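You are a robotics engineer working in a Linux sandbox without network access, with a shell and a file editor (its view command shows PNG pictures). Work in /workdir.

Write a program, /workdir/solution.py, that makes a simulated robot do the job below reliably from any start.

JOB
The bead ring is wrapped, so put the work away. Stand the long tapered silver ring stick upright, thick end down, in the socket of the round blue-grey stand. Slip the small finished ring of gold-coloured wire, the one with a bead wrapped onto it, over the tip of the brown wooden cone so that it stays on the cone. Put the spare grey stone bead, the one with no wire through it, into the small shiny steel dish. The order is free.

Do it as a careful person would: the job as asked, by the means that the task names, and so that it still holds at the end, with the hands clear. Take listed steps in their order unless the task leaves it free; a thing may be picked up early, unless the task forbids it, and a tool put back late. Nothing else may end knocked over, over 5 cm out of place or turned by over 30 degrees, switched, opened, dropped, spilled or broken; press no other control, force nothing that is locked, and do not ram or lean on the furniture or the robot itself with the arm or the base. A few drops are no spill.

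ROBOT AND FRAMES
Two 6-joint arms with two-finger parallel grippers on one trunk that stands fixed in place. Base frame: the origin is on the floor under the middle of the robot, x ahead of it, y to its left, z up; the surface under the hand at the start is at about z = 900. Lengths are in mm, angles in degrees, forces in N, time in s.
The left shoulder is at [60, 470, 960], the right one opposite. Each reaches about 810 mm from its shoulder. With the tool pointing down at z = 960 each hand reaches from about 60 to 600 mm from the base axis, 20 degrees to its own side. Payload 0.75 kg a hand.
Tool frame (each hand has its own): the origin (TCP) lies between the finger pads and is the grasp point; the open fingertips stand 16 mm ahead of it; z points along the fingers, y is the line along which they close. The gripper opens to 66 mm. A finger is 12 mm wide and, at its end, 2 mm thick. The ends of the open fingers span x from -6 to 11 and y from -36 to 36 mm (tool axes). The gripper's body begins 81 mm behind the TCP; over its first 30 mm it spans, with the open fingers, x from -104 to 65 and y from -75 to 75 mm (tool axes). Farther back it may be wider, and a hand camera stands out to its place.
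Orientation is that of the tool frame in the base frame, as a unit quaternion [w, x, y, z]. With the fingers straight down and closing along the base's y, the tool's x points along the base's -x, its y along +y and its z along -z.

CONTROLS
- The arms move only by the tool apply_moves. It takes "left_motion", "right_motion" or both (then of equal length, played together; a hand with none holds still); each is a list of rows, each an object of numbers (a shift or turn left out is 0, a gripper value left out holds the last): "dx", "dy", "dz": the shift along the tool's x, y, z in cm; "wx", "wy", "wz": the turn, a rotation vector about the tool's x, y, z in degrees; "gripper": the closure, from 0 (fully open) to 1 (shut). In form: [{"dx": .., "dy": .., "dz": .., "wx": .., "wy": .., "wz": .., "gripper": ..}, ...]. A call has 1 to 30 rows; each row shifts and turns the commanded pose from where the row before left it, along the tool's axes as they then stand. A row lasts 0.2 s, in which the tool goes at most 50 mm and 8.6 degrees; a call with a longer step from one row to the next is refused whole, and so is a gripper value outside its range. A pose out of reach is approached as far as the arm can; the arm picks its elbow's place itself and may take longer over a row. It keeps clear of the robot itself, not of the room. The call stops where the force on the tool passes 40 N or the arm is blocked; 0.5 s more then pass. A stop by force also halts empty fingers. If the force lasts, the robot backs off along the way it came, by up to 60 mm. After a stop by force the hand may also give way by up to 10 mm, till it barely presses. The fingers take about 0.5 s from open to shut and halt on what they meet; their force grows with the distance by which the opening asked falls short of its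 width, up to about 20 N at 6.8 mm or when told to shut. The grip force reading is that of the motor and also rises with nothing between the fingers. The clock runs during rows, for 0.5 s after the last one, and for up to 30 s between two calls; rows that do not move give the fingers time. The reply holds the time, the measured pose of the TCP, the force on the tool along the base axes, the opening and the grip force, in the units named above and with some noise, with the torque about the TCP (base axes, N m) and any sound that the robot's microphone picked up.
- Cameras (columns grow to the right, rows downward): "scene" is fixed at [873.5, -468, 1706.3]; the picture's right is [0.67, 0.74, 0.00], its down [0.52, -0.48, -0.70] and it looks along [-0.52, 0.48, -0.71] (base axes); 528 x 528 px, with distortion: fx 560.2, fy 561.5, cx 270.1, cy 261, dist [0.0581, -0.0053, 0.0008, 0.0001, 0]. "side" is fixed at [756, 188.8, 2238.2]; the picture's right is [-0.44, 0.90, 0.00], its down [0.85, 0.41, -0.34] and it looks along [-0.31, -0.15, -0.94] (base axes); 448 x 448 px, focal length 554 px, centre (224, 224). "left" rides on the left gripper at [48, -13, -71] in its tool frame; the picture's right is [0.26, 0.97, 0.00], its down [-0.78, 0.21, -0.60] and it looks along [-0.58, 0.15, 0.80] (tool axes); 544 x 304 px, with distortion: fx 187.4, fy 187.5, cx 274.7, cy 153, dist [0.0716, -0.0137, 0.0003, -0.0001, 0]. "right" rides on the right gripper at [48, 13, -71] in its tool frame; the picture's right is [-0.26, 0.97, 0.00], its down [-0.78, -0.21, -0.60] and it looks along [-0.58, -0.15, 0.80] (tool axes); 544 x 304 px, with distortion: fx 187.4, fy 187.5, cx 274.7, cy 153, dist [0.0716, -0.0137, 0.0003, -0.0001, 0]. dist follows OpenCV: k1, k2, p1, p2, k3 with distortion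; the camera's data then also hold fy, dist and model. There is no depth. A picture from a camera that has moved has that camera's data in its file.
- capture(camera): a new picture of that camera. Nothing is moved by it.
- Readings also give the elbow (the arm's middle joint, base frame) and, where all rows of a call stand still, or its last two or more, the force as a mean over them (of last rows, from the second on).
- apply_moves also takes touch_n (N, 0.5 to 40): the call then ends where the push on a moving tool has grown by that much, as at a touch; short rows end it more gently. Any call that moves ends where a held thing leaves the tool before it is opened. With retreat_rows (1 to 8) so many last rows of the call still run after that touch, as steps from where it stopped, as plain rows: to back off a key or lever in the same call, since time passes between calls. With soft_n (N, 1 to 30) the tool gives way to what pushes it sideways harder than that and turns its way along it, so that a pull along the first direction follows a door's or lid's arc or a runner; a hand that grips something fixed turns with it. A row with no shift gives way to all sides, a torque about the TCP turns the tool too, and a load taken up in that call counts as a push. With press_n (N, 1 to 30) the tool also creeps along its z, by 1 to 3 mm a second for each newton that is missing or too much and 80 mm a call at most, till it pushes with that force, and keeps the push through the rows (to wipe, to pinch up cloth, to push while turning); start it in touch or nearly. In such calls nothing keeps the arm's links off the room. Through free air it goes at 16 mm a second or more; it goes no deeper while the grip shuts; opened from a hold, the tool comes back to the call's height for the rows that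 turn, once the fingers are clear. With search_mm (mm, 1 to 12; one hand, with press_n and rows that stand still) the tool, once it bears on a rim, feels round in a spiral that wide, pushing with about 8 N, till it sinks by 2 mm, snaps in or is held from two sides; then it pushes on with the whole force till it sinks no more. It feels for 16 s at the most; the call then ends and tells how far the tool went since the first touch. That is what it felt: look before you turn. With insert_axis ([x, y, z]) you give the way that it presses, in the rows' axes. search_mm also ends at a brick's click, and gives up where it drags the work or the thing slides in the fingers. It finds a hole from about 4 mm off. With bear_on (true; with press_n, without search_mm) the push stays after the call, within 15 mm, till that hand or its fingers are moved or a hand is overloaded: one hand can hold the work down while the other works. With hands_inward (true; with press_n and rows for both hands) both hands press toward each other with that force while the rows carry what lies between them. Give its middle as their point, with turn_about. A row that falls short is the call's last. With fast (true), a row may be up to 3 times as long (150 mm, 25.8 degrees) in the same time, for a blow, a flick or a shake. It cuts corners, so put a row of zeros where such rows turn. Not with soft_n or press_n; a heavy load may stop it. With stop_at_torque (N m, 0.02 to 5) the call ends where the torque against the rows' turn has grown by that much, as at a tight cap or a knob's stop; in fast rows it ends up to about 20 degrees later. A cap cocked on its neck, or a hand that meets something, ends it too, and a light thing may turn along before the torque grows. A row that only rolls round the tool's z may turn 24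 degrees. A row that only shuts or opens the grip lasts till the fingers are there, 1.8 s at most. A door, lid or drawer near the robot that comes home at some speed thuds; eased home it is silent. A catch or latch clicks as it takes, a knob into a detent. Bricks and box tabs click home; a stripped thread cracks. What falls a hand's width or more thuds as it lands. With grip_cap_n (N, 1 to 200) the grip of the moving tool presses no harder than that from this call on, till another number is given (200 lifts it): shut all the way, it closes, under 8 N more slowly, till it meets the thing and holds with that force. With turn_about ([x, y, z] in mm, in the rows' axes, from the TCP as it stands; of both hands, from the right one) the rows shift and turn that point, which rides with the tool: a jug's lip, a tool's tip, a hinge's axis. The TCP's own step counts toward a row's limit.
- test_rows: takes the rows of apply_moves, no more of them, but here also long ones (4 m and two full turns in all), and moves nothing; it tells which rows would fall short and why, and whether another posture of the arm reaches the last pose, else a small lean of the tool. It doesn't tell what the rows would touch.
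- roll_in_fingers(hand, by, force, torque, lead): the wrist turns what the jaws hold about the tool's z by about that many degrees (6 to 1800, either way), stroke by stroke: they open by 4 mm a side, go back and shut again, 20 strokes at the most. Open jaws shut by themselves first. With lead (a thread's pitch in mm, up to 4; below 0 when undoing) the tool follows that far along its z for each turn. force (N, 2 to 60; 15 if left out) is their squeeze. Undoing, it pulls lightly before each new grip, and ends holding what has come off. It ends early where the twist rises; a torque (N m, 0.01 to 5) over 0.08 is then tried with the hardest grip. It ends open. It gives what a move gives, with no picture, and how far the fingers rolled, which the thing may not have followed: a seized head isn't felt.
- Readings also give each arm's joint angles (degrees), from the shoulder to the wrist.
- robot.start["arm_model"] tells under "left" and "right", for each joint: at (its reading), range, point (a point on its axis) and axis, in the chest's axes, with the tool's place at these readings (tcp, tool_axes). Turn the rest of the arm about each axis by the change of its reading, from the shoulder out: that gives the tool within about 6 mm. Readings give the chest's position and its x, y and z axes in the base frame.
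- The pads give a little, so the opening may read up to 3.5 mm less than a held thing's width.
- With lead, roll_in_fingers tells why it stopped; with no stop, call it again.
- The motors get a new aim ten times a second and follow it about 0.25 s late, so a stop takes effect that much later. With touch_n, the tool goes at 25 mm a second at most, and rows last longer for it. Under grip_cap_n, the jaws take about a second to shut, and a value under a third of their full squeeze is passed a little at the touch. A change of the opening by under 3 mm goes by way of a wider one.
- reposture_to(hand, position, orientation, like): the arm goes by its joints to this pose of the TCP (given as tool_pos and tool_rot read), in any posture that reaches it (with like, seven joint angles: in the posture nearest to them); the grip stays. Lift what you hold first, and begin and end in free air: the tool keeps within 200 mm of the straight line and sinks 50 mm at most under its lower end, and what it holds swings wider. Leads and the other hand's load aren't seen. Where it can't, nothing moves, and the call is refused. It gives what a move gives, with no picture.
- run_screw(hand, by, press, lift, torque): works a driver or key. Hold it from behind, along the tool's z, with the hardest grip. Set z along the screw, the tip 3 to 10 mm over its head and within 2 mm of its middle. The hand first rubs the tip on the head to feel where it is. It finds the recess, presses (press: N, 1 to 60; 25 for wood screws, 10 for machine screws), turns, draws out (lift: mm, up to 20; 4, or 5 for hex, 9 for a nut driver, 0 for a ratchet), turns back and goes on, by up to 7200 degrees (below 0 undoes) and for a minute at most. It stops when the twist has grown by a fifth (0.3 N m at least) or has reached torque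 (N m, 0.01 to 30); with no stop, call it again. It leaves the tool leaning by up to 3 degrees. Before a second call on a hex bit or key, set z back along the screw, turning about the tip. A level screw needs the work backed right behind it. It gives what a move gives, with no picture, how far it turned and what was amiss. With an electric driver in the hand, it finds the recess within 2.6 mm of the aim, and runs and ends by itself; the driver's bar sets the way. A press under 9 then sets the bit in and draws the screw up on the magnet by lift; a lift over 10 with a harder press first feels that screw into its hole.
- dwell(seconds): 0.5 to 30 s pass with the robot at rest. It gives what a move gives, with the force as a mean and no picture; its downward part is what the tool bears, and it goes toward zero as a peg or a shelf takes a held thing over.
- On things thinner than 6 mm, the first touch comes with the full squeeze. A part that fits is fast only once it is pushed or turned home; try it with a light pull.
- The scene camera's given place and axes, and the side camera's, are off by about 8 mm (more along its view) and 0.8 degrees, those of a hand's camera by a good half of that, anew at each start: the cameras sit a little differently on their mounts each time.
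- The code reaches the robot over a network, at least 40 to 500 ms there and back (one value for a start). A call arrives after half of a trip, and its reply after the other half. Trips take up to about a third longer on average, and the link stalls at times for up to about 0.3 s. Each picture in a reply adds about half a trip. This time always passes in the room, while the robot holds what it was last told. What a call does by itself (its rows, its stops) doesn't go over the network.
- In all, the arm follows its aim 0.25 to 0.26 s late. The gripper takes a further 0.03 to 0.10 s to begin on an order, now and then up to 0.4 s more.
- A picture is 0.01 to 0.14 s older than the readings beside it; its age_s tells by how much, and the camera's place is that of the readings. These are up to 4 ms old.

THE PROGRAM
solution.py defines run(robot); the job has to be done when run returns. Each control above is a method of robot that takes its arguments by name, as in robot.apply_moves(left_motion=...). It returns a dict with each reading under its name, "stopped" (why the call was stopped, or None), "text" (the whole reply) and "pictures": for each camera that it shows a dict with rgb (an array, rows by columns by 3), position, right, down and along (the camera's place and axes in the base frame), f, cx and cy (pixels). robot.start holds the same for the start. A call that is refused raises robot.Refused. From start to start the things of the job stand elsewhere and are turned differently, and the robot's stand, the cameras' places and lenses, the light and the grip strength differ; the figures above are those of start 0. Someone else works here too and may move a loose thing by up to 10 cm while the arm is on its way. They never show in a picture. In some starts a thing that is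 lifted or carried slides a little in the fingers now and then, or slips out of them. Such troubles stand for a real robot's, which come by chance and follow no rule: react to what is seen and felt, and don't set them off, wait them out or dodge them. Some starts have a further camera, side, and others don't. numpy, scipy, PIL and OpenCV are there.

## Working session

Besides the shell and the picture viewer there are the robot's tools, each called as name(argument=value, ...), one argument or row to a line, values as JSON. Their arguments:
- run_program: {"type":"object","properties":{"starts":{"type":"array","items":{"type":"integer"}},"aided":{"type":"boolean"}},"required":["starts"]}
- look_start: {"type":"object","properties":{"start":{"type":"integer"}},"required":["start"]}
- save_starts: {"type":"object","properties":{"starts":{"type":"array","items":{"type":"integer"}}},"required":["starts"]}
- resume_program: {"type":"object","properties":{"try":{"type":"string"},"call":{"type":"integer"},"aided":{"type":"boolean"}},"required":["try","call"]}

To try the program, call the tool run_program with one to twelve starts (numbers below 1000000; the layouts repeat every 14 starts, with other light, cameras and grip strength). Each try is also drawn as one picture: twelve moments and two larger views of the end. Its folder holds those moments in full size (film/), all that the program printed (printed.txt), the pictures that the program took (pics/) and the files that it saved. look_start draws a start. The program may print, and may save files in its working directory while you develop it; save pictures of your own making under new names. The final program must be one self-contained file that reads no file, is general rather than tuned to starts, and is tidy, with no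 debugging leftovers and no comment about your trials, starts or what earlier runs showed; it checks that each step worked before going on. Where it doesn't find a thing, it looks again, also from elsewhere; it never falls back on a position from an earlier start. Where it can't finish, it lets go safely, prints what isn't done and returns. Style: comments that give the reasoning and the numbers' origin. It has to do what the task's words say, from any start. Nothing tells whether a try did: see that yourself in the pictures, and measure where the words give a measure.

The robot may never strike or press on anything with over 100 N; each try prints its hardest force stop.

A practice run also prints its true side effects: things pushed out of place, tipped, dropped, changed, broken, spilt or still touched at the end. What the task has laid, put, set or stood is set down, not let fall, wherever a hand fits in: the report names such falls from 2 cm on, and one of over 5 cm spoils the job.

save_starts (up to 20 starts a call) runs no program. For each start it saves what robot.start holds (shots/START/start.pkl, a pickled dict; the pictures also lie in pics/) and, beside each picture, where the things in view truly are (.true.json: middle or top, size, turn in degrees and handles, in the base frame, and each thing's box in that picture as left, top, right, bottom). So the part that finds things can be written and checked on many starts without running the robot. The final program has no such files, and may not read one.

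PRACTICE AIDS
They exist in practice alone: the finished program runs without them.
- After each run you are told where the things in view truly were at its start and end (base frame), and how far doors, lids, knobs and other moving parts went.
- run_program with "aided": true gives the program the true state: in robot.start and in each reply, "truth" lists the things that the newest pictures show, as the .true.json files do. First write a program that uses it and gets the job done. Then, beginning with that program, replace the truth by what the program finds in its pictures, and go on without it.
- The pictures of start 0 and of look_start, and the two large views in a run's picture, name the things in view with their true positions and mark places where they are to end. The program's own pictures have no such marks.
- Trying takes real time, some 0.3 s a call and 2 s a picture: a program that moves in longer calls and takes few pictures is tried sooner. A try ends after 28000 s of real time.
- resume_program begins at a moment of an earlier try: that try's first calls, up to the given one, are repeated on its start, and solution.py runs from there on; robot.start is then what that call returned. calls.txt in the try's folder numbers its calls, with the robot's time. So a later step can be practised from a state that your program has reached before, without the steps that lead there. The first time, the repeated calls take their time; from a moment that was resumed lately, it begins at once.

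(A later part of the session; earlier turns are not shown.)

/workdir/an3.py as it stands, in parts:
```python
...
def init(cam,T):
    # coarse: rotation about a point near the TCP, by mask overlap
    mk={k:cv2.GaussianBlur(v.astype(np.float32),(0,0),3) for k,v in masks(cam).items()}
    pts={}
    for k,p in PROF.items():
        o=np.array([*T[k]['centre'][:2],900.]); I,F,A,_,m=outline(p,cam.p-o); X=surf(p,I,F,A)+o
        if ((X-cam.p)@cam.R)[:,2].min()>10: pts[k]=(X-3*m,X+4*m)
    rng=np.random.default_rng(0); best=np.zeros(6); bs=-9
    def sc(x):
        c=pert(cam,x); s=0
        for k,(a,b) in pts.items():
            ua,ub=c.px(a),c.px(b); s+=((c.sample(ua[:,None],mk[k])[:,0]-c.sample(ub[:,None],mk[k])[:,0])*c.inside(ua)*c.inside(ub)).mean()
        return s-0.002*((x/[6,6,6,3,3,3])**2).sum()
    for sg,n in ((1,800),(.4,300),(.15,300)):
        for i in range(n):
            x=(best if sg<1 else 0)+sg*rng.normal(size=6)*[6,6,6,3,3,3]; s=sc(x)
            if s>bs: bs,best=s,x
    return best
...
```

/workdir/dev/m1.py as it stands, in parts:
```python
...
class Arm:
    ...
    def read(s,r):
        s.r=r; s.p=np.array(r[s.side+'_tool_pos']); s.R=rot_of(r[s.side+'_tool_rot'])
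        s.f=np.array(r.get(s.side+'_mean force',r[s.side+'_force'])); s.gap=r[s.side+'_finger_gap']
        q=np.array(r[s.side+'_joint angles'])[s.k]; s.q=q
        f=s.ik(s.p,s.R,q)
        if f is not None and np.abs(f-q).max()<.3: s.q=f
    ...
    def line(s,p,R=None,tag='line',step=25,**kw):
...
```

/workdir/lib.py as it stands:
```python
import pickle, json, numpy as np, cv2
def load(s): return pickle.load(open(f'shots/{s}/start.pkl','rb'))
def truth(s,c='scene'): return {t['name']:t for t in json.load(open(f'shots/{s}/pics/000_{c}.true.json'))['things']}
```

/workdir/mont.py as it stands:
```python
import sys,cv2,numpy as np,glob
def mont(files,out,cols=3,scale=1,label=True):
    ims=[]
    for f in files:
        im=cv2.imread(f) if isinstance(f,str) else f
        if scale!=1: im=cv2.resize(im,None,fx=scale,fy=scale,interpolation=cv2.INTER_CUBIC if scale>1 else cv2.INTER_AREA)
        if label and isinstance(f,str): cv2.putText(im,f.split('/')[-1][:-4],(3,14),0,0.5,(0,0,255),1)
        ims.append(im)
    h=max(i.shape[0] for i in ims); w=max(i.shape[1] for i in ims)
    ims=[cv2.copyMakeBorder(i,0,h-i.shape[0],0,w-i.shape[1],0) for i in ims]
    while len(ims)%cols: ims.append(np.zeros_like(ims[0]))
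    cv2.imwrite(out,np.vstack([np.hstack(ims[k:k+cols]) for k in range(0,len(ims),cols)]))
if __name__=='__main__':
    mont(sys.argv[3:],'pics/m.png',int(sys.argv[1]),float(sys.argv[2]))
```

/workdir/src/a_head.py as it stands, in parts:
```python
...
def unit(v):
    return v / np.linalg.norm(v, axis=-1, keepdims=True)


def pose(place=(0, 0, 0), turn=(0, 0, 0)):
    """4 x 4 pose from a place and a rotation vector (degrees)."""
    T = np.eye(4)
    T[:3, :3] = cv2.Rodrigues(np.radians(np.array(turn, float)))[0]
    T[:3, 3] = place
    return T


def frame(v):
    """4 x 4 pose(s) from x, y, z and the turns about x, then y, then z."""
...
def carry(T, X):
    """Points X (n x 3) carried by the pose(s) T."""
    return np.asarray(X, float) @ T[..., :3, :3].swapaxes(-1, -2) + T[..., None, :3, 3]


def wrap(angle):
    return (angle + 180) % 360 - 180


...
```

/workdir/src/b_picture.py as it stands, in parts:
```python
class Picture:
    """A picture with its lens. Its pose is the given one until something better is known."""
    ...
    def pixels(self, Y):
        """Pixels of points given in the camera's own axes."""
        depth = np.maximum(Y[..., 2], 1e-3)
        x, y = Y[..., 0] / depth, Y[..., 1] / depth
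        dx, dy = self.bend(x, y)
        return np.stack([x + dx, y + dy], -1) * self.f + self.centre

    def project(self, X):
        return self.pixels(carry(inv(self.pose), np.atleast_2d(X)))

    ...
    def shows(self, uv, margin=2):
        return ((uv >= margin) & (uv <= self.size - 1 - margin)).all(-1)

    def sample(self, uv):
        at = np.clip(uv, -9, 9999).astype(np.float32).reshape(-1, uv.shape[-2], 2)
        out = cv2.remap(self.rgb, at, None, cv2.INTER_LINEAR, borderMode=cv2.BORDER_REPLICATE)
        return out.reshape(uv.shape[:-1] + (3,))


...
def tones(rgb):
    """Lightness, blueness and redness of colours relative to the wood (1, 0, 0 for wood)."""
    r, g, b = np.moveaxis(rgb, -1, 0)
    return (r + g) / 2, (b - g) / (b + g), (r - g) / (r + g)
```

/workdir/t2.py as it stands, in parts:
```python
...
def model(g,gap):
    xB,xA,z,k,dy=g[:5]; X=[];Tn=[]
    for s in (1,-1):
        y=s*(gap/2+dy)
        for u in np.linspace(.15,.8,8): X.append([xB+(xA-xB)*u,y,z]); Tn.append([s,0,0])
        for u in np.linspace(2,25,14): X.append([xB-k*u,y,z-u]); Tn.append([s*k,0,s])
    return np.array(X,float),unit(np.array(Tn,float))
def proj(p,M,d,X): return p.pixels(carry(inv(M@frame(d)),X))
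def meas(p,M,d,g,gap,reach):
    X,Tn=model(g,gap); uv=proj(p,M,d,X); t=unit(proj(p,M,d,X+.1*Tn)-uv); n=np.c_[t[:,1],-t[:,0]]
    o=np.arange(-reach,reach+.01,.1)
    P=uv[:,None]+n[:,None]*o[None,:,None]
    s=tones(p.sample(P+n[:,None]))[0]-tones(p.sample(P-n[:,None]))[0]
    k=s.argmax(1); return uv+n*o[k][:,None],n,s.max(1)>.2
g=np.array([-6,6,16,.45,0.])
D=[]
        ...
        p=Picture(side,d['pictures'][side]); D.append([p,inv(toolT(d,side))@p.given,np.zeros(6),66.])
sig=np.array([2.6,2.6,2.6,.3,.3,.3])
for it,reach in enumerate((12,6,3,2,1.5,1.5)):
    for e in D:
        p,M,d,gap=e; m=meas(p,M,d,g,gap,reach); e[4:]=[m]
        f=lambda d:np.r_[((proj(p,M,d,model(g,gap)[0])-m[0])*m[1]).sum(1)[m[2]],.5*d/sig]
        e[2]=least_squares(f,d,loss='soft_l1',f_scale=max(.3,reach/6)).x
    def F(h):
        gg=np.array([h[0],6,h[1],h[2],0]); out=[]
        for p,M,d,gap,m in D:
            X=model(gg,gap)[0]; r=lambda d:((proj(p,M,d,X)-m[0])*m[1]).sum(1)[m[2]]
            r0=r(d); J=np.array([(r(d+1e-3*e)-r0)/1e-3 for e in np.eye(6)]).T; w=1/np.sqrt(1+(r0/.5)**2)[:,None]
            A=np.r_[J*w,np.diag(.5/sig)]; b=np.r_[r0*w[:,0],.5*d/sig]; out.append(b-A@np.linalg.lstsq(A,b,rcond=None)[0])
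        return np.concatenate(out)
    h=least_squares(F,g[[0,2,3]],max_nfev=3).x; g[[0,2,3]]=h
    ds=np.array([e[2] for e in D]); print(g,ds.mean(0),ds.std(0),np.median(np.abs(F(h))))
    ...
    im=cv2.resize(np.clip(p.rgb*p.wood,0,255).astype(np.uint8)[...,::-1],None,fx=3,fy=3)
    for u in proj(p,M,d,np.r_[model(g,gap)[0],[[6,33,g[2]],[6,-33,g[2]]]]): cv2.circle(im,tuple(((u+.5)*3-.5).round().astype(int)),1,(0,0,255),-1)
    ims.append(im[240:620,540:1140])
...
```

View /workdir/pics/m.png

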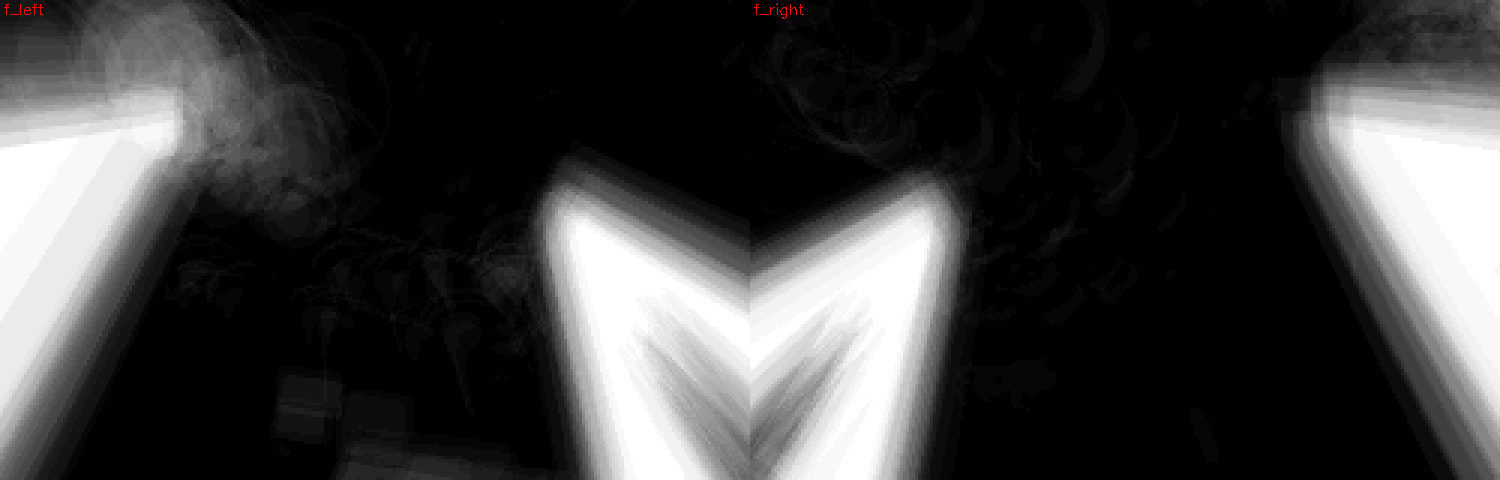

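```bash
cd /workdir; python3 - <<'E'
s=open('t2.py').read()
s=s.replace("xB,xA,z,k,dy=g[:5]","xB,xA,z,k,k2,k3=g; dy=0")
s=s.replace("    return np.array(X,float),unit","        for u in np.linspace(2,16,12): X.append([xA+k2*u,y+s*(1+k3*u),z-u]); Tn.append([s*k2,k3,-s])\n    return np.array(X,float),unit")
s=s.replace("g=np.array([-6,6,16,.45,0.])","g=np.array([-5,6,16,.4,.4,.5])")
s=s.replace("p,M,d,gap=e;","p,M,d,gap=e[:4];")
s=s.replace("for it,reach in enumerate((12,6,3,2,1.5,1.5)):","""rng=np.random.default_rng(0)
for e in D:
    p,M,d,gap=e; X,Tn=model(g,gap); tr=np.c_[rng.normal(size=(1500,3))*3.5,np.zeros((1500,3))]
    A=inv(M@frame(tr)); uv=p.pixels(carry(A,X)); t=unit(p.pixels(carry(A,X+.1*Tn))-uv); n=np.stack([t[...,1],-t[...,0]],-1)
    sc=np.minimum(tones(p.sample(uv+2.5*n))[0]-tones(p.sample(uv-2.5*n))[0],.4).mean(1); e[2]=tr[sc.argmax()]
for it,reach in enumerate((4,3,2,1.5,1.5,1.5)):""")
s=s.replace("gg=np.array([h[0],6,h[1],h[2],0])","gg=h").replace("h=least_squares(F,g[[0,2,3]],max_nfev=3).x; g[[0,2,3]]=h","g=h=least_squares(F,g,max_nfev=3).x")
s=s.replace("[[6,33,g[2]],[6,-33,g[2]]]","[[g[1],33,g[2]],[g[1],-33,g[2]]]")
open('t2.py','w').write(s)
E
python3 t2.py
```

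```text
[-3.58  3.36 16.59  0.53  0.66  0.63] [-0.92 -2.82  2.53 -2.01  0.18  0.54] [8.08 7.78 6.18 3.98 3.59 1.64] 0.4958152950417814
[-0.3   2.05 17.64  0.77  0.77  0.7 ] [-1.02  0.62  2.71  0.23  0.35  0.97] [7.05 8.33 5.53 4.87 3.23 2.35] 0.4596911283601162
[ 0.84  1.57 18.7   0.91  0.75  0.62] [-0.42  1.2   2.43  0.55 -0.    0.76] [3.22 5.72 5.69 2.7  0.4  2.48] 0.3770833333537586
[ 2.61  1.62 18.53  1.13  0.72  0.57] [-0.33  0.82  3.14  0.32 -0.01  0.38] [3.2  4.51 5.45 1.55 0.05 1.97] 0.3046874677992565
[ 2.61  2.07 18.21  1.14  0.64  0.41] [-0.28  0.54  2.97  0.07 -0.01  0.18] [3.24 3.56 5.42 0.45 0.06 1.77] 0.25988990748290225
[ 3.22  2.5  17.93  1.2   0.58  0.23] [-0.25  0.51  2.71 -0.01 -0.01  0.09] [3.2  3.48 5.39 0.07 0.05 1.68] 0.2993132697148332
[-0.83  0.12  2.28 -0.03 -0.02 -0.25] [ 0.34  0.9   3.15  0.   -0.01  0.43]
```

View /workdir/pics/m.png

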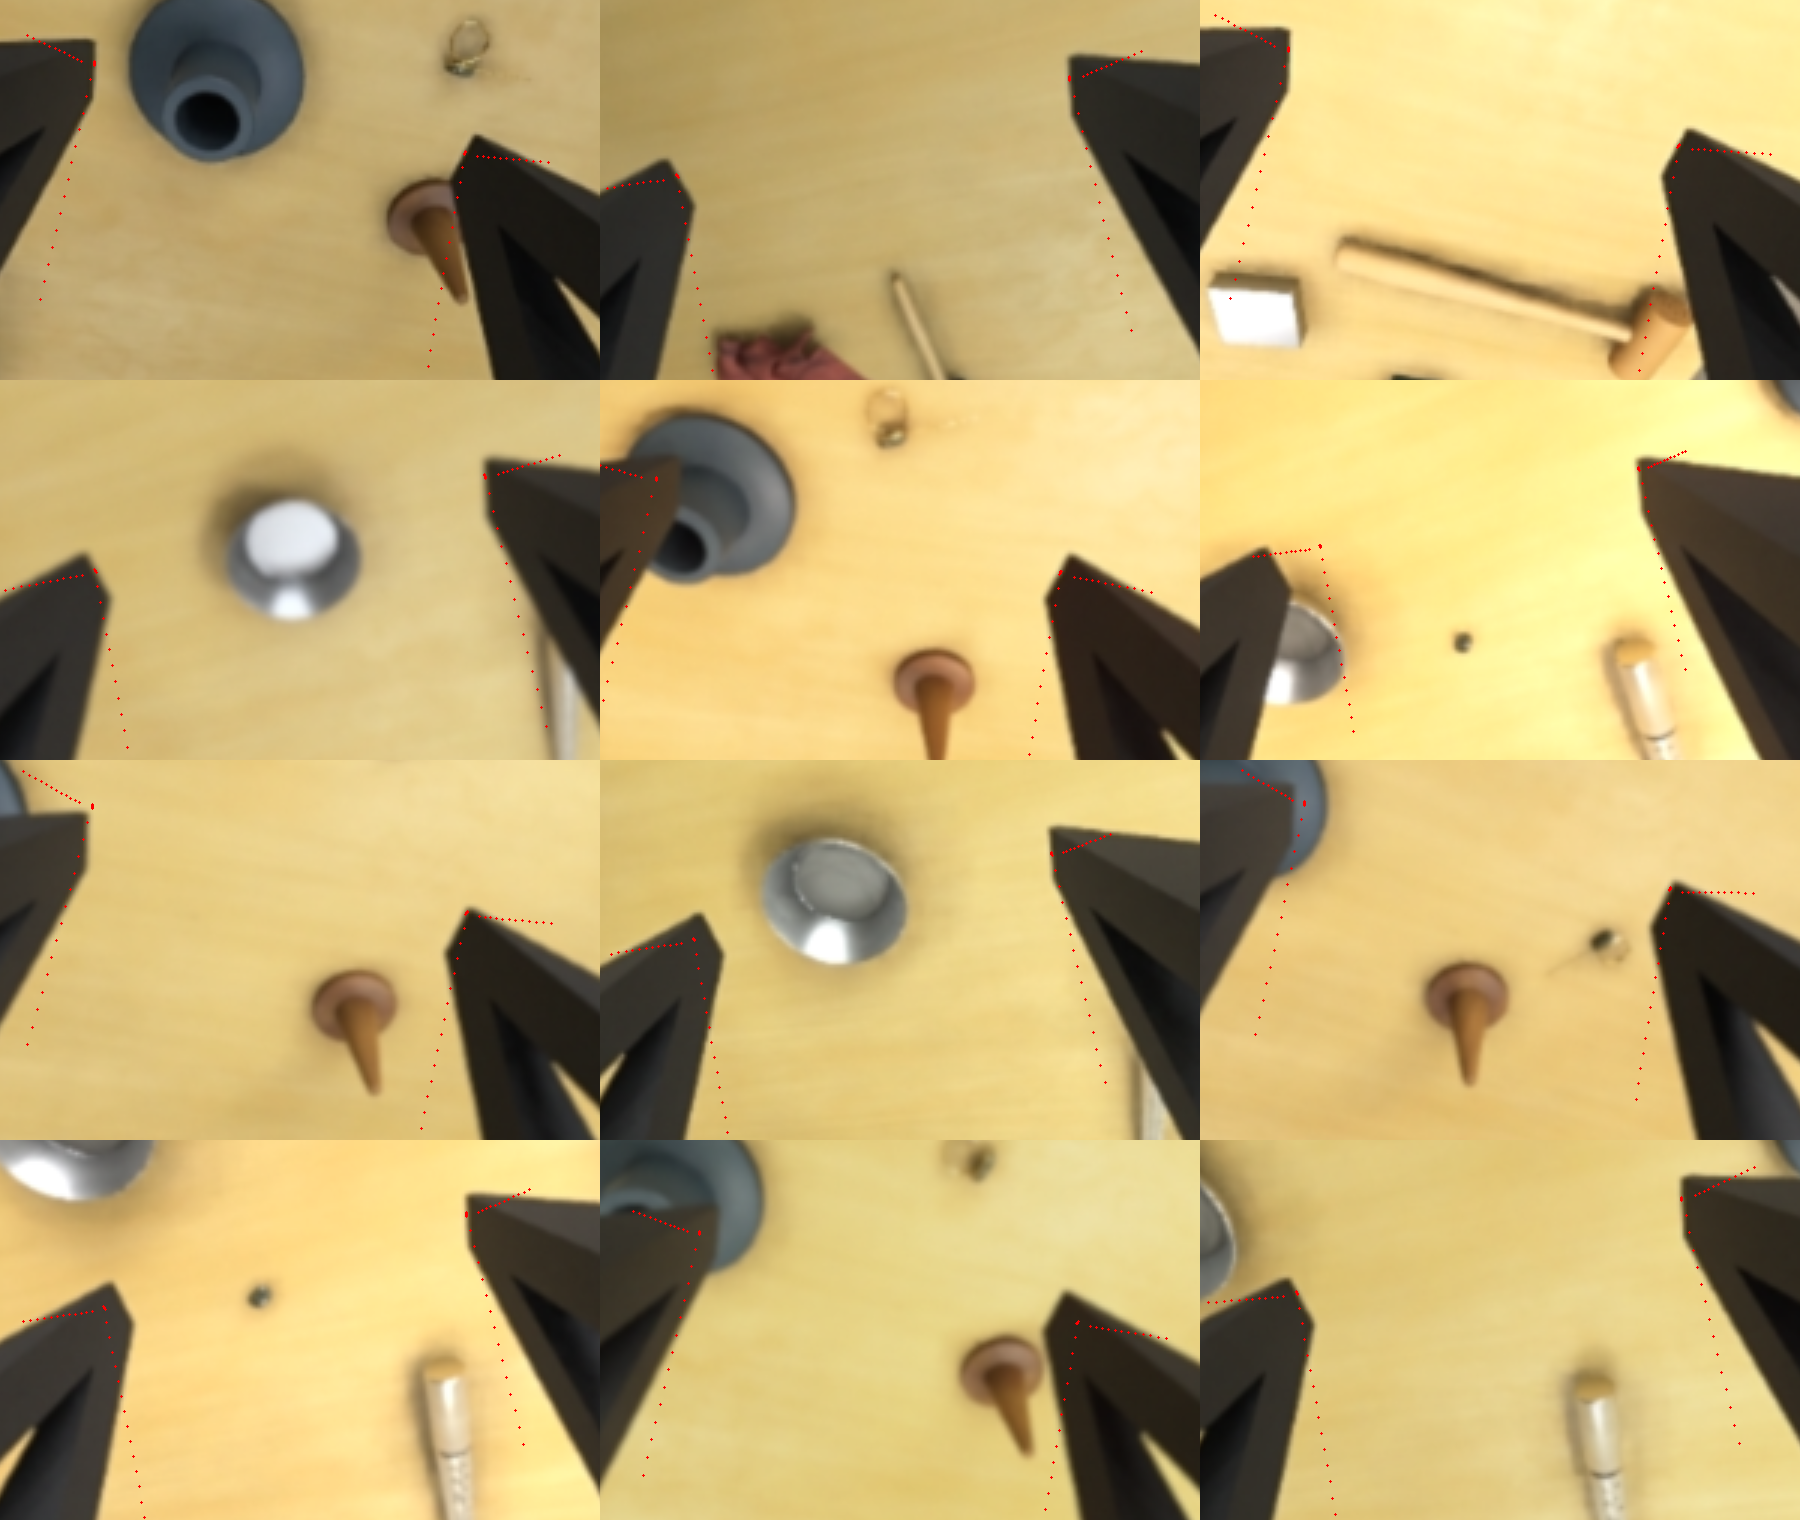

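```bash
cd /workdir; sed -i 's/g=np.array(\[-5,6,16,.4,.4,.5\])/g=np.array([-5,6,16,.13,.2,.6])/; s/enumerate((4,3,2,1.5,1.5,1.5))/enumerate((4,4,3,3,2,2,1.5,1.5))/; s/s.max(1)>.2/(s.max(1)>.25)\&(k>0)\&(k<len(o)-1)/; s/D\[:12\]/D[:6]/' t2.py; python3 t2.py
```

```text
[-4.05  6.11 17.12  0.18  0.28  0.12] [-0.2   1.24  0.86 -0.36  0.16  0.09] [3.08 3.28 5.11 0.27 1.29 0.44] 0.17206164571691468
[-4.02  6.01 16.88  0.17  0.29  0.16] [-0.09  2.29  1.55  0.44  0.1   0.01] [2.61 2.73 5.34 0.42 0.64 0.6 ] 0.18002966134041593
[-3.92  6.11 16.69  0.18  0.28  0.18] [-0.13  2.08  1.28  0.23  0.12 -0.01] [2.64 2.78 5.44 0.33 0.86 0.63] 0.1836058371004598
[-3.83  6.18 16.6   0.18  0.28  0.19] [-0.15  2.08  1.11  0.21  0.13 -0.01] [2.65 2.81 5.44 0.31 0.85 0.65] 0.17925544970191465
[-3.8   6.2  16.57  0.18  0.28  0.19] [-0.18  2.16  1.    0.25  0.14 -0.02] [2.66 2.77 5.44 0.36 0.93 0.68] 0.18166887545581542
[-3.79  6.21 16.54  0.18  0.28  0.19] [-0.16  2.15  0.98  0.26  0.13 -0.02] [2.69 2.78 5.43 0.37 0.92 0.67] 0.18056551461465642
[-3.84  6.16 16.81  0.18  0.28  0.19] [-0.18  2.16  0.97  0.27  0.14  0.01] [2.71 2.78 5.4  0.37 0.95 0.6 ] 0.1765494437350566
[-3.89  6.11 16.89  0.18  0.28  0.2 ] [-0.19  2.07  1.22  0.28  0.15  0.  ] [2.68 2.79 5.4  0.39 0.91 0.6 ] 0.18272681256935447
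[ 1.23  1.64  1.57  0.2  -0.62 -0.48] [-1.61  2.5   0.87  0.35  0.92  0.49]
```

```bash
cd /workdir; python3 - <<'E'
s=open('t2.py').read()
s=s.replace("xB,xA,z,k,k2,k3=g; dy=0","xB,xA,z,k,k2,k3,th,ky,dz=g; dy=0")
s=s.replace("y+s*(1+k3*u)","y+s*(th+k3*u)").replace("X.append([xB-k*u,y,z-u])","X.append([xB-k*u,y+s*ky*u,z-u])").replace("X.append([xB+(xA-xB)*u,y,z])","X.append([xB+(xA-xB)*u,y,z+dz*u])")
s=s.replace("[-5,6,16,.13,.2,.6]","[-4,6,16,.18,.28,.19,1,0,0]").replace("max_nfev=3","max_nfev=6,x_scale=[1,1,1,.05,.05,.05,1,.05,1],diff_step=None")
s=s.replace("return np.concatenate(out)","return np.concatenate(out+[[(h[6]-1)*1,h[8]*1,(h[1]-h[0]-11)*.5]])")
s=s.replace("(4,4,3,3,2,2,1.5,1.5)","(4,3,2,1.5,1.5)").replace("w=1/np.sqrt(1+(r0/.5)**2)[:,None]","w=.4/np.sqrt(1+(R0[id(m)]/.5)**2)[:,None]")
s=s.replace("    def F(h):","    R0={id(m):((proj(p,M,d,model(g,gap)[0])-m[0])*m[1]).sum(1)[m[2]] for p,M,d,gap,m in D}\n    def F(h):").replace(".sum(1)[m[2]],.5*d/sig]",".sum(1)[m[2]]*.4,.5*d/sig]").replace("sig=np.array([2.6,2.6,2.6,","sig=np.array([2.6,2.6,5,")
open('t2.py','w').write(s)
E
time python3 t2.py
```

```text
[-1.87  8.   16.86  0.29  0.23  0.36  1.66  0.06 -0.  ] [-0.1   2.28  0.95  0.04  0.01  0.07] [2.33 3.06 5.34 0.08 0.15 0.38] 0.060406565159563996
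[-2.09  8.92 16.9   0.32  0.36  0.19  1.    0.08 -0.11] [-0.14 -0.11 -0.06  0.01  0.    0.01] [2.4  3.16 5.21 0.05 0.05 0.13] 0.07076777436479328
[-1.86  8.32 16.72  0.34  0.34  0.19  1.04  0.09  0.02] [-0.17 -0.34  0.4   0.05  0.01  0.03] [2.44 3.22 5.19 0.05 0.04 0.13] 0.06235277417624163
[-1.78  8.12 16.74  0.35  0.25  0.39  1.25  0.09  0.01] [-0.13 -0.38  0.21  0.   -0.    0.06] [2.45 3.2  5.18 0.04 0.04 0.2 ] 0.061640202511987555
[-1.81  8.07 16.83  0.35  0.2   0.5   1.28  0.09 -0.03] [-0.11 -0.24  0.07 -0.02 -0.    0.04] [2.42 3.21 5.24 0.04 0.04 0.22] 0.06181765435168381
[-0.02 -0.38  0.35 -0.02  0.01 -0.04] [-0.2  -0.1  -0.22 -0.03 -0.02  0.13]
real	1m4.709s
user	1m6.289s
sys	0m0.607s
```

```bash
cd /workdir; cat > src/c_shapes.py <<'E'

# ---------------------------------------------------------------- what the things look like
# A shape, seen from a given eye point, is a list of curves (points, tangents, cue). Tangents
# run so that tangent x line of sight points out of the thing. A cue rates the colours inside,
# on and outside the curve; 1 is a clear match. All sizes are measured from close pictures.

STAND = np.array([(45, 0), (45, 10.1), (22, 15), (20.8, 17), (20.8, 58.6), (18.5, 60)])  # radius, height
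CONE = np.array([(27, 0), (27, 6.1), (13.5, 8), (3.5, 76.2), (1.5, 77.6)])
STICK = np.array([(12.5, 0), (12.5, 70), (11.8, 74), (5.5, 290)])  # from the thick end
BALL = np.array([(np.cos(a), np.sin(a)) for a in np.radians(np.arange(-75, 76, 30))])
GROOVE = 72.0       # the dark groove behind the stick's handle
LOOP = 13.5         # from the ring's bead to the middle of its loop
ALONG_X = np.array([[0, 0, 1.0], [1, 0, 0], [0, 1, 0]])  # lays a z axis along x


def light(c):
    return (c[..., 0] + c[..., 1]) / 2


def is_wood(c):
    lightness, blue, red = tones(c)
    return (lightness > 0.42) & (blue < 0.15) & (red < 0.08)


def dark_edge(inner, on, outer):
    return (light(outer) - light(inner)) / 0.2


def grey_edge(inner, on, outer):
    return (inner - outer) @ np.float32([0, -1, 1]) / 0.1


def any_edge(inner, on, outer):
    return norm(outer - inner, axis=-1) / 0.15


def wire_line(inner, on, outer):
    return norm(on - (inner + outer) / 2, axis=-1) / 0.1


def dark_line(inner, on, outer):
    return (np.minimum(light(inner), light(outer)) - light(on)) / 0.1


def rate(pic, cue, uv, normal, step):
    """How well the picture matches the cue at the pixels, and where that can be told at all."""
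    step += cue in (wire_line, dark_line)  # a line has to fit between the two samples
    seen = pic.shows(uv)
    if cue not in (any_edge, dark_line):   # the others need bare wood around them
        seen &= is_wood(pic.sample(uv + (step + 1.5) * normal))
    return cue(*(pic.sample(uv + k * step * normal) for k in (-1, 0, 1))) * seen, seen


def facing(X, tangent, outward, eye):
    side = np.sign((np.cross(tangent, X - eye) * outward).sum(-1, keepdims=True))
    return X, tangent * np.where(side == 0, 1, side)


def circle(radius, z, count, eye):
    a = np.linspace(0, 2 * np.pi, count, endpoint=False)
    out = np.c_[np.cos(a), np.sin(a), 0 * a]
    return facing(out * radius + [0, 0, z], np.cross([0, 0, 1], out), out, eye)


def flank(profile, i, angle, step, eye):
    """The straight line at that angle on the i-th section of a turned solid."""
    out = np.array([np.cos(angle), np.sin(angle), 0])
    a, b = (out * r + [0, 0, z] for r, z in profile[i:i + 2])
    count = max(1, int((b - a)[2] / step))
    share = (np.arange(count)[:, None] + 0.5) / count
    return facing(a + share * (b - a), np.tile(unit(b - a), (count, 1)), out, eye)


def joined(curves):
    return [np.concatenate(part) for part in zip(*curves)]


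def silhouette(profile, eye, step, axes=np.eye(3)):
    """The outline of a solid turned about z, then mapped by axes."""
    eye = inv(axes) @ eye
    curves = [circle(r, z, max(12, int(6.3 * r / step)), eye) for r, z in profile]
    slopes = np.diff(profile[:, 0]) / np.diff(profile[:, 1])
    at_eye = profile[:-1, 0] + slopes * (eye[2] - profile[:-1, 1])  # each section's radius there
    for i, c in enumerate(at_eye / max(norm(eye[:2]), 1e-6)):
        if abs(c) < 1:
            curves += [flank(profile, i, np.arctan2(eye[1], eye[0]) + s * np.arccos(c), step, eye)
                       for s in (1, -1)]
    X, tangent = joined(curves)
    # A point is on the outline if the ray that passes just outside it misses every section.
    d = X + 0.02 * step * unit(np.cross(tangent, X - eye)) - eye
    hit = np.zeros(len(X), bool)
    for i, (slope, r) in enumerate(zip(slopes, at_eye)):
        a = d[:, 0] ** 2 + d[:, 1] ** 2 - (slope * d[:, 2]) ** 2
        b = d[:, :2] @ eye[:2] - r * slope * d[:, 2]
        near, far = np.sort((profile[i:i + 2, 1:] - eye[2]) / (d[:, 2] + 1e-9), axis=0)
        for t in (near, far, np.clip(-b / (a + 1e-12), near, far)):
            hit |= (t > 0) & (a * t * t + 2 * b * t + eye[:2] @ eye[:2] < r * r)
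    return X[~hit] @ axes.T, unit(tangent[~hit] @ axes.T)


def stand_shape(eye):
    return [(*silhouette(STAND, eye, 3.5), dark_edge)]


def cone_shape(eye):
    return [(*silhouette(CONE, eye, 3.5), dark_edge)]


def dish_shape(eye):
    """The outer wall mirrors the wood and the inside the room, so only the rim stands out."""
    return [(*circle(42, 29, 72, eye), grey_edge)]


def bead_shape(eye):
    return [(*silhouette(BALL, eye, 0.15, np.diag([7.6, 5.6, 3.1])), dark_edge)]


def ring_shape(eye):
    """The origin is in the ring's bead, which stands on edge; the loop lies towards -x."""
    loop = np.array([-LOOP, 0, 0])
    X, tangent = circle(9.9, 0, 40, eye - loop)
    free = X[:, 0] < 7
    B, along = silhouette(BALL, eye, 0.2, np.diag([3.1, 7.6, 5.6]))
    outer = np.cross(along, unit(B - eye))[:, 0] > -0.3
    return [(X[free] + loop, tangent[free], wire_line), (B[outer], along[outer], dark_edge)]


def groove_curve(eye):
    X, tangent = circle(11.5, GROOVE, 32, eye)
    front = unit(X[:, :2]) @ unit(eye[:2]) > 0.5
    return X[front] @ ALONG_X.T, tangent[front] @ ALONG_X.T, dark_line


def lying_stick_shape(eye):
    """The stick runs along x. Its sides mirror the wood, so what shows is the grey band
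    between the two lines where it mirrors the horizon, half way from the eye's direction."""
    eye = ALONG_X.T @ eye
    angle = np.arctan2(eye[1], eye[0])
    lines = [flank(STICK, i, (angle + horizon) / 2, step, eye)
             for i, step in ((0, 5), (2, 9)) for horizon in (0, np.pi)]
    across = np.cross(unit(eye * [1, 1, 0]), [0, 0, 1])
    lines = [facing(X, t, (X - X[:, 2:] * [0, 0, 1]) * 0 + across * s, eye)
             for (X, t), s in zip(lines, (1, -1, 1, -1))]
    X, tangent = joined(lines)
    return [(X @ ALONG_X.T, tangent @ ALONG_X.T, grey_edge), groove_curve(eye)]


def raised_stick_shape(eye):
    return [(*silhouette(STICK, eye, 3.5, ALONG_X), any_edge), groove_curve(ALONG_X.T @ eye)]


def fingers_shape(gap):
    """The three edges of each fingertip that a hand's own camera sees, in the tool frame."""
    curves = []
    for s in (1, -1):
        for start, way, length in (((-10.4, 2.2, -8.3), (0.34, -0.09, 1), 23),
                                   ((-0.4, 0, 16.7), (1, 0, 0), 7),
                                   ((9.0, 1.4, 14.7), (0.34, 0.19, -1), 14)):
            X = start + np.outer(np.linspace(0, length, 10), way) + [0, gap / 2, 0]
            curves.append((X * [1, s, 1], np.tile(unit(np.array(way)) * [s, 1, s], (10, 1))))
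    return [(*joined(curves), dark_edge)]

E
cat > src/d_find.py <<'E'

# ---------------------------------------------------------------- finding things in a picture

def traced(pic, T, X, tangent):
    """Pixels and outward normals of a curve whose thing has the pose(s) T in the camera."""
    uv = pic.pixels(carry(T, X))
    way = pic.pixels(carry(T, X + 0.1 * tangent)) - uv
    return uv, unit(way[..., ::-1] * [1, -1] + 1e-12)


def search(pic, shape, parent, start, spread):
    """The pose (as for frame(), in parent) within about spread of start that matches best."""
    base, best = inv(pic.pose) @ parent, np.array(start, float)
    rng = np.random.default_rng(0)
    for scale, count, step in ((1, 2500, 2.0), (0.35, 500, 1.5), (0.12, 400, 1.2), (0.04, 200, 1.0)):
        tries = best + rng.uniform(-1, 1, (count, 6)) * spread * scale
        tries[0] = best
        curves = shape(inv(base @ frame(best))[:3, 3])
        score = 0
        for X, tangent, cue in curves:
            skip = 1 + len(X) // 50
            match = rate(pic, cue, *traced(pic, base @ frame(tries), X[::skip], tangent[::skip]), step)[0]
            score = score + np.tanh(match).mean(-1) * np.sqrt(len(X))
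        best = tries[score.argmax()]
    return best, score.max() / sum(np.sqrt(len(X)) for X, _, _ in curves)


def nearest_edges(pic, cue, uv, normal, reach):
    """How far out along each normal the cue is met, whether it is met, and whether it could be."""
    offsets = np.arange(-reach, reach + 0.01, 0.125)
    match, seen = rate(pic, cue, uv[:, None] + normal[:, None] * offsets[:, None], normal[:, None], 1.0)
    best = (match * np.exp(-(offsets / reach) ** 2 / 8)).argmax(1)
    met = (match[np.arange(len(uv)), best] > 0.4) & (best > 0) & (best < len(offsets) - 1)
    return offsets[best], met, met | seen[:, len(offsets) // 2]


CELL = 2.0  # mm per cell of the bench's map
MAP = np.moveaxis(np.mgrid[190:830:CELL, -640:640:CELL], 0, -1)


def patch(inner, outer):
    """A mean over a disc or annulus of the map (radii in mm)."""
    n = int(outer / CELL)
    r = CELL * np.hypot(*np.mgrid[-n:n + 1, -n:n + 1])
    k = ((r >= inner) & (r <= outer)).astype(np.float32)
    return k / k.sum()


def spots(pic, name):
    """Likely places (x, y, yaw) of a thing. The picture is laid on a level map at the thing's
    height, where the thing has its true size, and is filtered for a patch of that size."""
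    z = TABLE + {'stand': 10, 'cone': 6, 'dish': 29, 'stick': 14}.get(name, 4)
    uv = pic.project(np.concatenate([MAP, np.full(MAP.shape[:2] + (1,), z)], -1))
    shown = pic.shows(uv).astype(np.float32)
    lightness, blue, red = tones(pic.sample(uv))
    grey = np.clip(blue / 0.2, 0, 1) * shown
    yaw = np.zeros_like(grey)
    if name in ('bead', 'ring'):  # a dark speck with nothing dark anywhere around it
        soft = cv2.GaussianBlur(lightness, (0, 0), 1)
        score = (1 - soft / cv2.erode(soft, (patch(15, 17) > 0).astype(np.uint8))) * shown / 0.3
    elif name == 'stick':
        score = np.zeros_like(grey)
        offset = np.moveaxis(np.mgrid[-75:76, -75:76], 0, -1) * CELL
        for angle in range(0, 180, 4):
            along, side = np.abs(np.moveaxis(offset @ pose(turn=(0, 0, angle))[:2, :2], -1, 0))
            band, beside = (along < 145) & (side < 7), (along < 145) & (np.abs(side - 24) < 7)
            response = cv2.filter2D(grey, -1, np.float32(band / band.sum() - 1.5 * beside / beside.sum()))
            yaw[response > score] = angle
            score = np.maximum(score, response)
        score /= 0.5
    else:
        radius = 27 if name == 'cone' else 43
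        like = np.clip(red / 0.1, 0, 1) * shown if name == 'cone' else grey
        score = cv2.filter2D(like, -1, patch(0, radius)) - cv2.filter2D(like, -1, patch(radius + 3, radius + 15))
        score /= 0.7
    peaks = (score > 0.35) & (score == cv2.dilate(score, np.ones((21, 21))))
    found = np.c_[MAP[peaks], yaw[peaks]][np.argsort(-score[peaks])][:6]
    if name == 'stick':  # either end may be the thick one
        found = np.array([(*(place[:2] - 145 * heading(place[2] + turn)[:2]), place[2] + turn)
                          for place in found[:2] for turn in (0, 180)])
    return found


def heading(yaw):
    return np.array([np.cos(np.radians(yaw)), np.sin(np.radians(yaw)), 0])

E
cat > t3.py <<'E'
import sys,time
for f in ('a_head','b_picture','c_shapes','d_find'): exec(open(f'src/{f}.py').read())
from lib import *
from mont import mont
np.set_printoptions(suppress=True,linewidth=200,precision=2)
TN={'stand':'ring stick stand','cone':'ring cone','dish':'weighing dish','bead':'stone bead','ring':'wrapped bead ring','stick':'ring stick'}
K={'stand':(stand_shape,(900,0),(14,14,0,0,0,0)),'cone':(cone_shape,(900,0),(14,14,0,0,0,0)),'dish':(dish_shape,(900,0),(14,14,0,0,0,0)),
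'bead':(bead_shape,(903,0),(3,3,0,0,0,90)),'ring':(ring_shape,(905.5,-10),(4,4,0,0,0,180)),'stick':(lying_stick_shape,(912.5,1.4),(20,20,0,0,0,4))}
def draw(im,p,shape,T,sc):
    for X,t,cue in shape((inv(T)@p.pose)[:3,3]):
        uv,n=traced(p,inv(p.pose)@T,X,t)
        for u,m in zip(uv,n):
            a=tuple(((u+.5)*sc-.5).round().astype(int)); cv2.line(im,a,tuple((np.array(a)+m*3).round().astype(int)),(0,255,0),1); cv2.circle(im,a,1,(0,0,255),-1)
if __name__=='__main__':
  names=sys.argv[4].split(',') if len(sys.argv)>4 else K
  for s in range(int(sys.argv[2]),int(sys.argv[3])):
    d=load(s)
    for cam in sys.argv[1].split(','):
        p=Picture(cam,d['pictures'][cam]); T=truth(s%14); T.update(truth(s,cam))
        im=cv2.resize(d['pictures'][cam]['rgb'][...,::-1],None,fx=3,fy=3,interpolation=cv2.INTER_CUBIC)
        for k in names:
            shape,(z,ry),spread=K[k]; t0=time.time(); out=[]
            for c in spots(p,k):
                v,sc=search(p,shape,np.eye(4),[c[0],c[1],z,0,ry,c[2]],spread)
                c0=v[:2]+(145 if k=='stick' else -10.5 if k=='ring' else 0)*heading(v[5])[:2]
                near=min(TN,key=lambda n:norm(c0-T[TN[n]]['centre'][:2])); e=norm(c0-T[TN[near]]['centre'][:2])
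                if e>45: near='?%d,%d'%tuple(c0)
                ye=wrap(v[5]-(0 if k=='stick' else T[TN[k]]['yaw']))
                out.append((sc,f"{near}:{sc:.2f}"+(f"(e{e:.0f} y{ye:.0f})" if near==k else ''),v))
            out.sort(key=lambda o:-o[0])
            if out: draw(im,p,shape,frame(out[0][2]),3)
            print(s,cam,k,'%.1fs'%(time.time()-t0),*[o[1] for o in out])
        cv2.imwrite(f'pics/det_{cam}.png',im)
E
python3 t3.py scene 20 23
```

```text
20 scene stand 0.4s stand:0.95(e10 y90) dish:0.30 ?191,-520:0.29 ?196,378:0.17
20 scene cone 0.1s cone:0.91(e9 y1)
20 scene dish 0.3s dish:0.89(e9 y168) stand:0.71 ?231,-535:0.17 ?224,375:0.13 ?190,384:0.00
20 scene bead 0.5s bead:0.93(e9 y-103) ring:0.82 ?826,135:0.53 cone:0.10 ?300,11:0.00 ?194,402:0.00
20 scene ring 0.6s ring:0.79(e11 y17) bead:0.73 ?837,128:0.65 ?292,-1:0.42 cone:0.40 ?210,397:0.00
20 scene stick 1.0s stick:0.73(e6 y-1) stick:0.44(e22 y178) ?811,-152:0.25 ?816,-158:0.19
21 scene stand 0.4s stand:0.95(e15 y90) ?252,-263:0.29 dish:0.23 ?203,-137:0.17 ?198,379:0.16 ?204,-160:0.14
21 scene cone 0.1s cone:0.89(e13 y-20)
21 scene dish 0.4s dish:0.95(e22 y-16) stand:0.76 ?269,-252:0.24 ?274,-651:0.20 ?224,-456:0.16 ?208,378:0.06
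21 scene bead 0.4s bead:0.91(e19 y-79) ring:0.80 stand:0.07 ?282,-273:0.04 ?200,-326:0.00 ?202,-634:0.00
21 scene ring 0.6s bead:0.83 ring:0.55(e6 y74) ?344,-65:0.46 ?289,-266:0.28 ?217,-633:0.00 ?189,-326:0.00
21 scene stick 1.0s stick:0.93(e16 y-0) stick:0.61(e16 y-177) ?709,-147:0.57 ?706,-151:0.42
22 scene stand 0.5s stand:0.95(e17 y90) dish:0.28 ?645,343:0.27 ?207,449:0.19 ?211,506:0.12 ?820,205:0.04
22 scene cone 0.2s cone:0.89(e16 y41)
22 scene dish 0.4s dish:0.96(e16 y-38) stand:0.76 ?638,330:0.30 ?829,216:0.27 ?226,-430:0.10 ?241,520:0.08
22 scene bead 0.4s bead:0.93(e18 y88) ring:0.88 ?832,64:0.64 ?806,200:0.63 ?578,-216:0.34 ?323,-125:0.18
22 scene ring 0.7s bead:0.89 ring:0.77(e22 y161) ?839,63:0.74 ?795,198:0.51 ?314,-129:0.51 ?567,-220:0.44
22 scene stick 1.1s stick:0.91(e13 y-0) stick:0.59(e11 y-177) ?799,-221:0.34 ?804,-221:0.29
```

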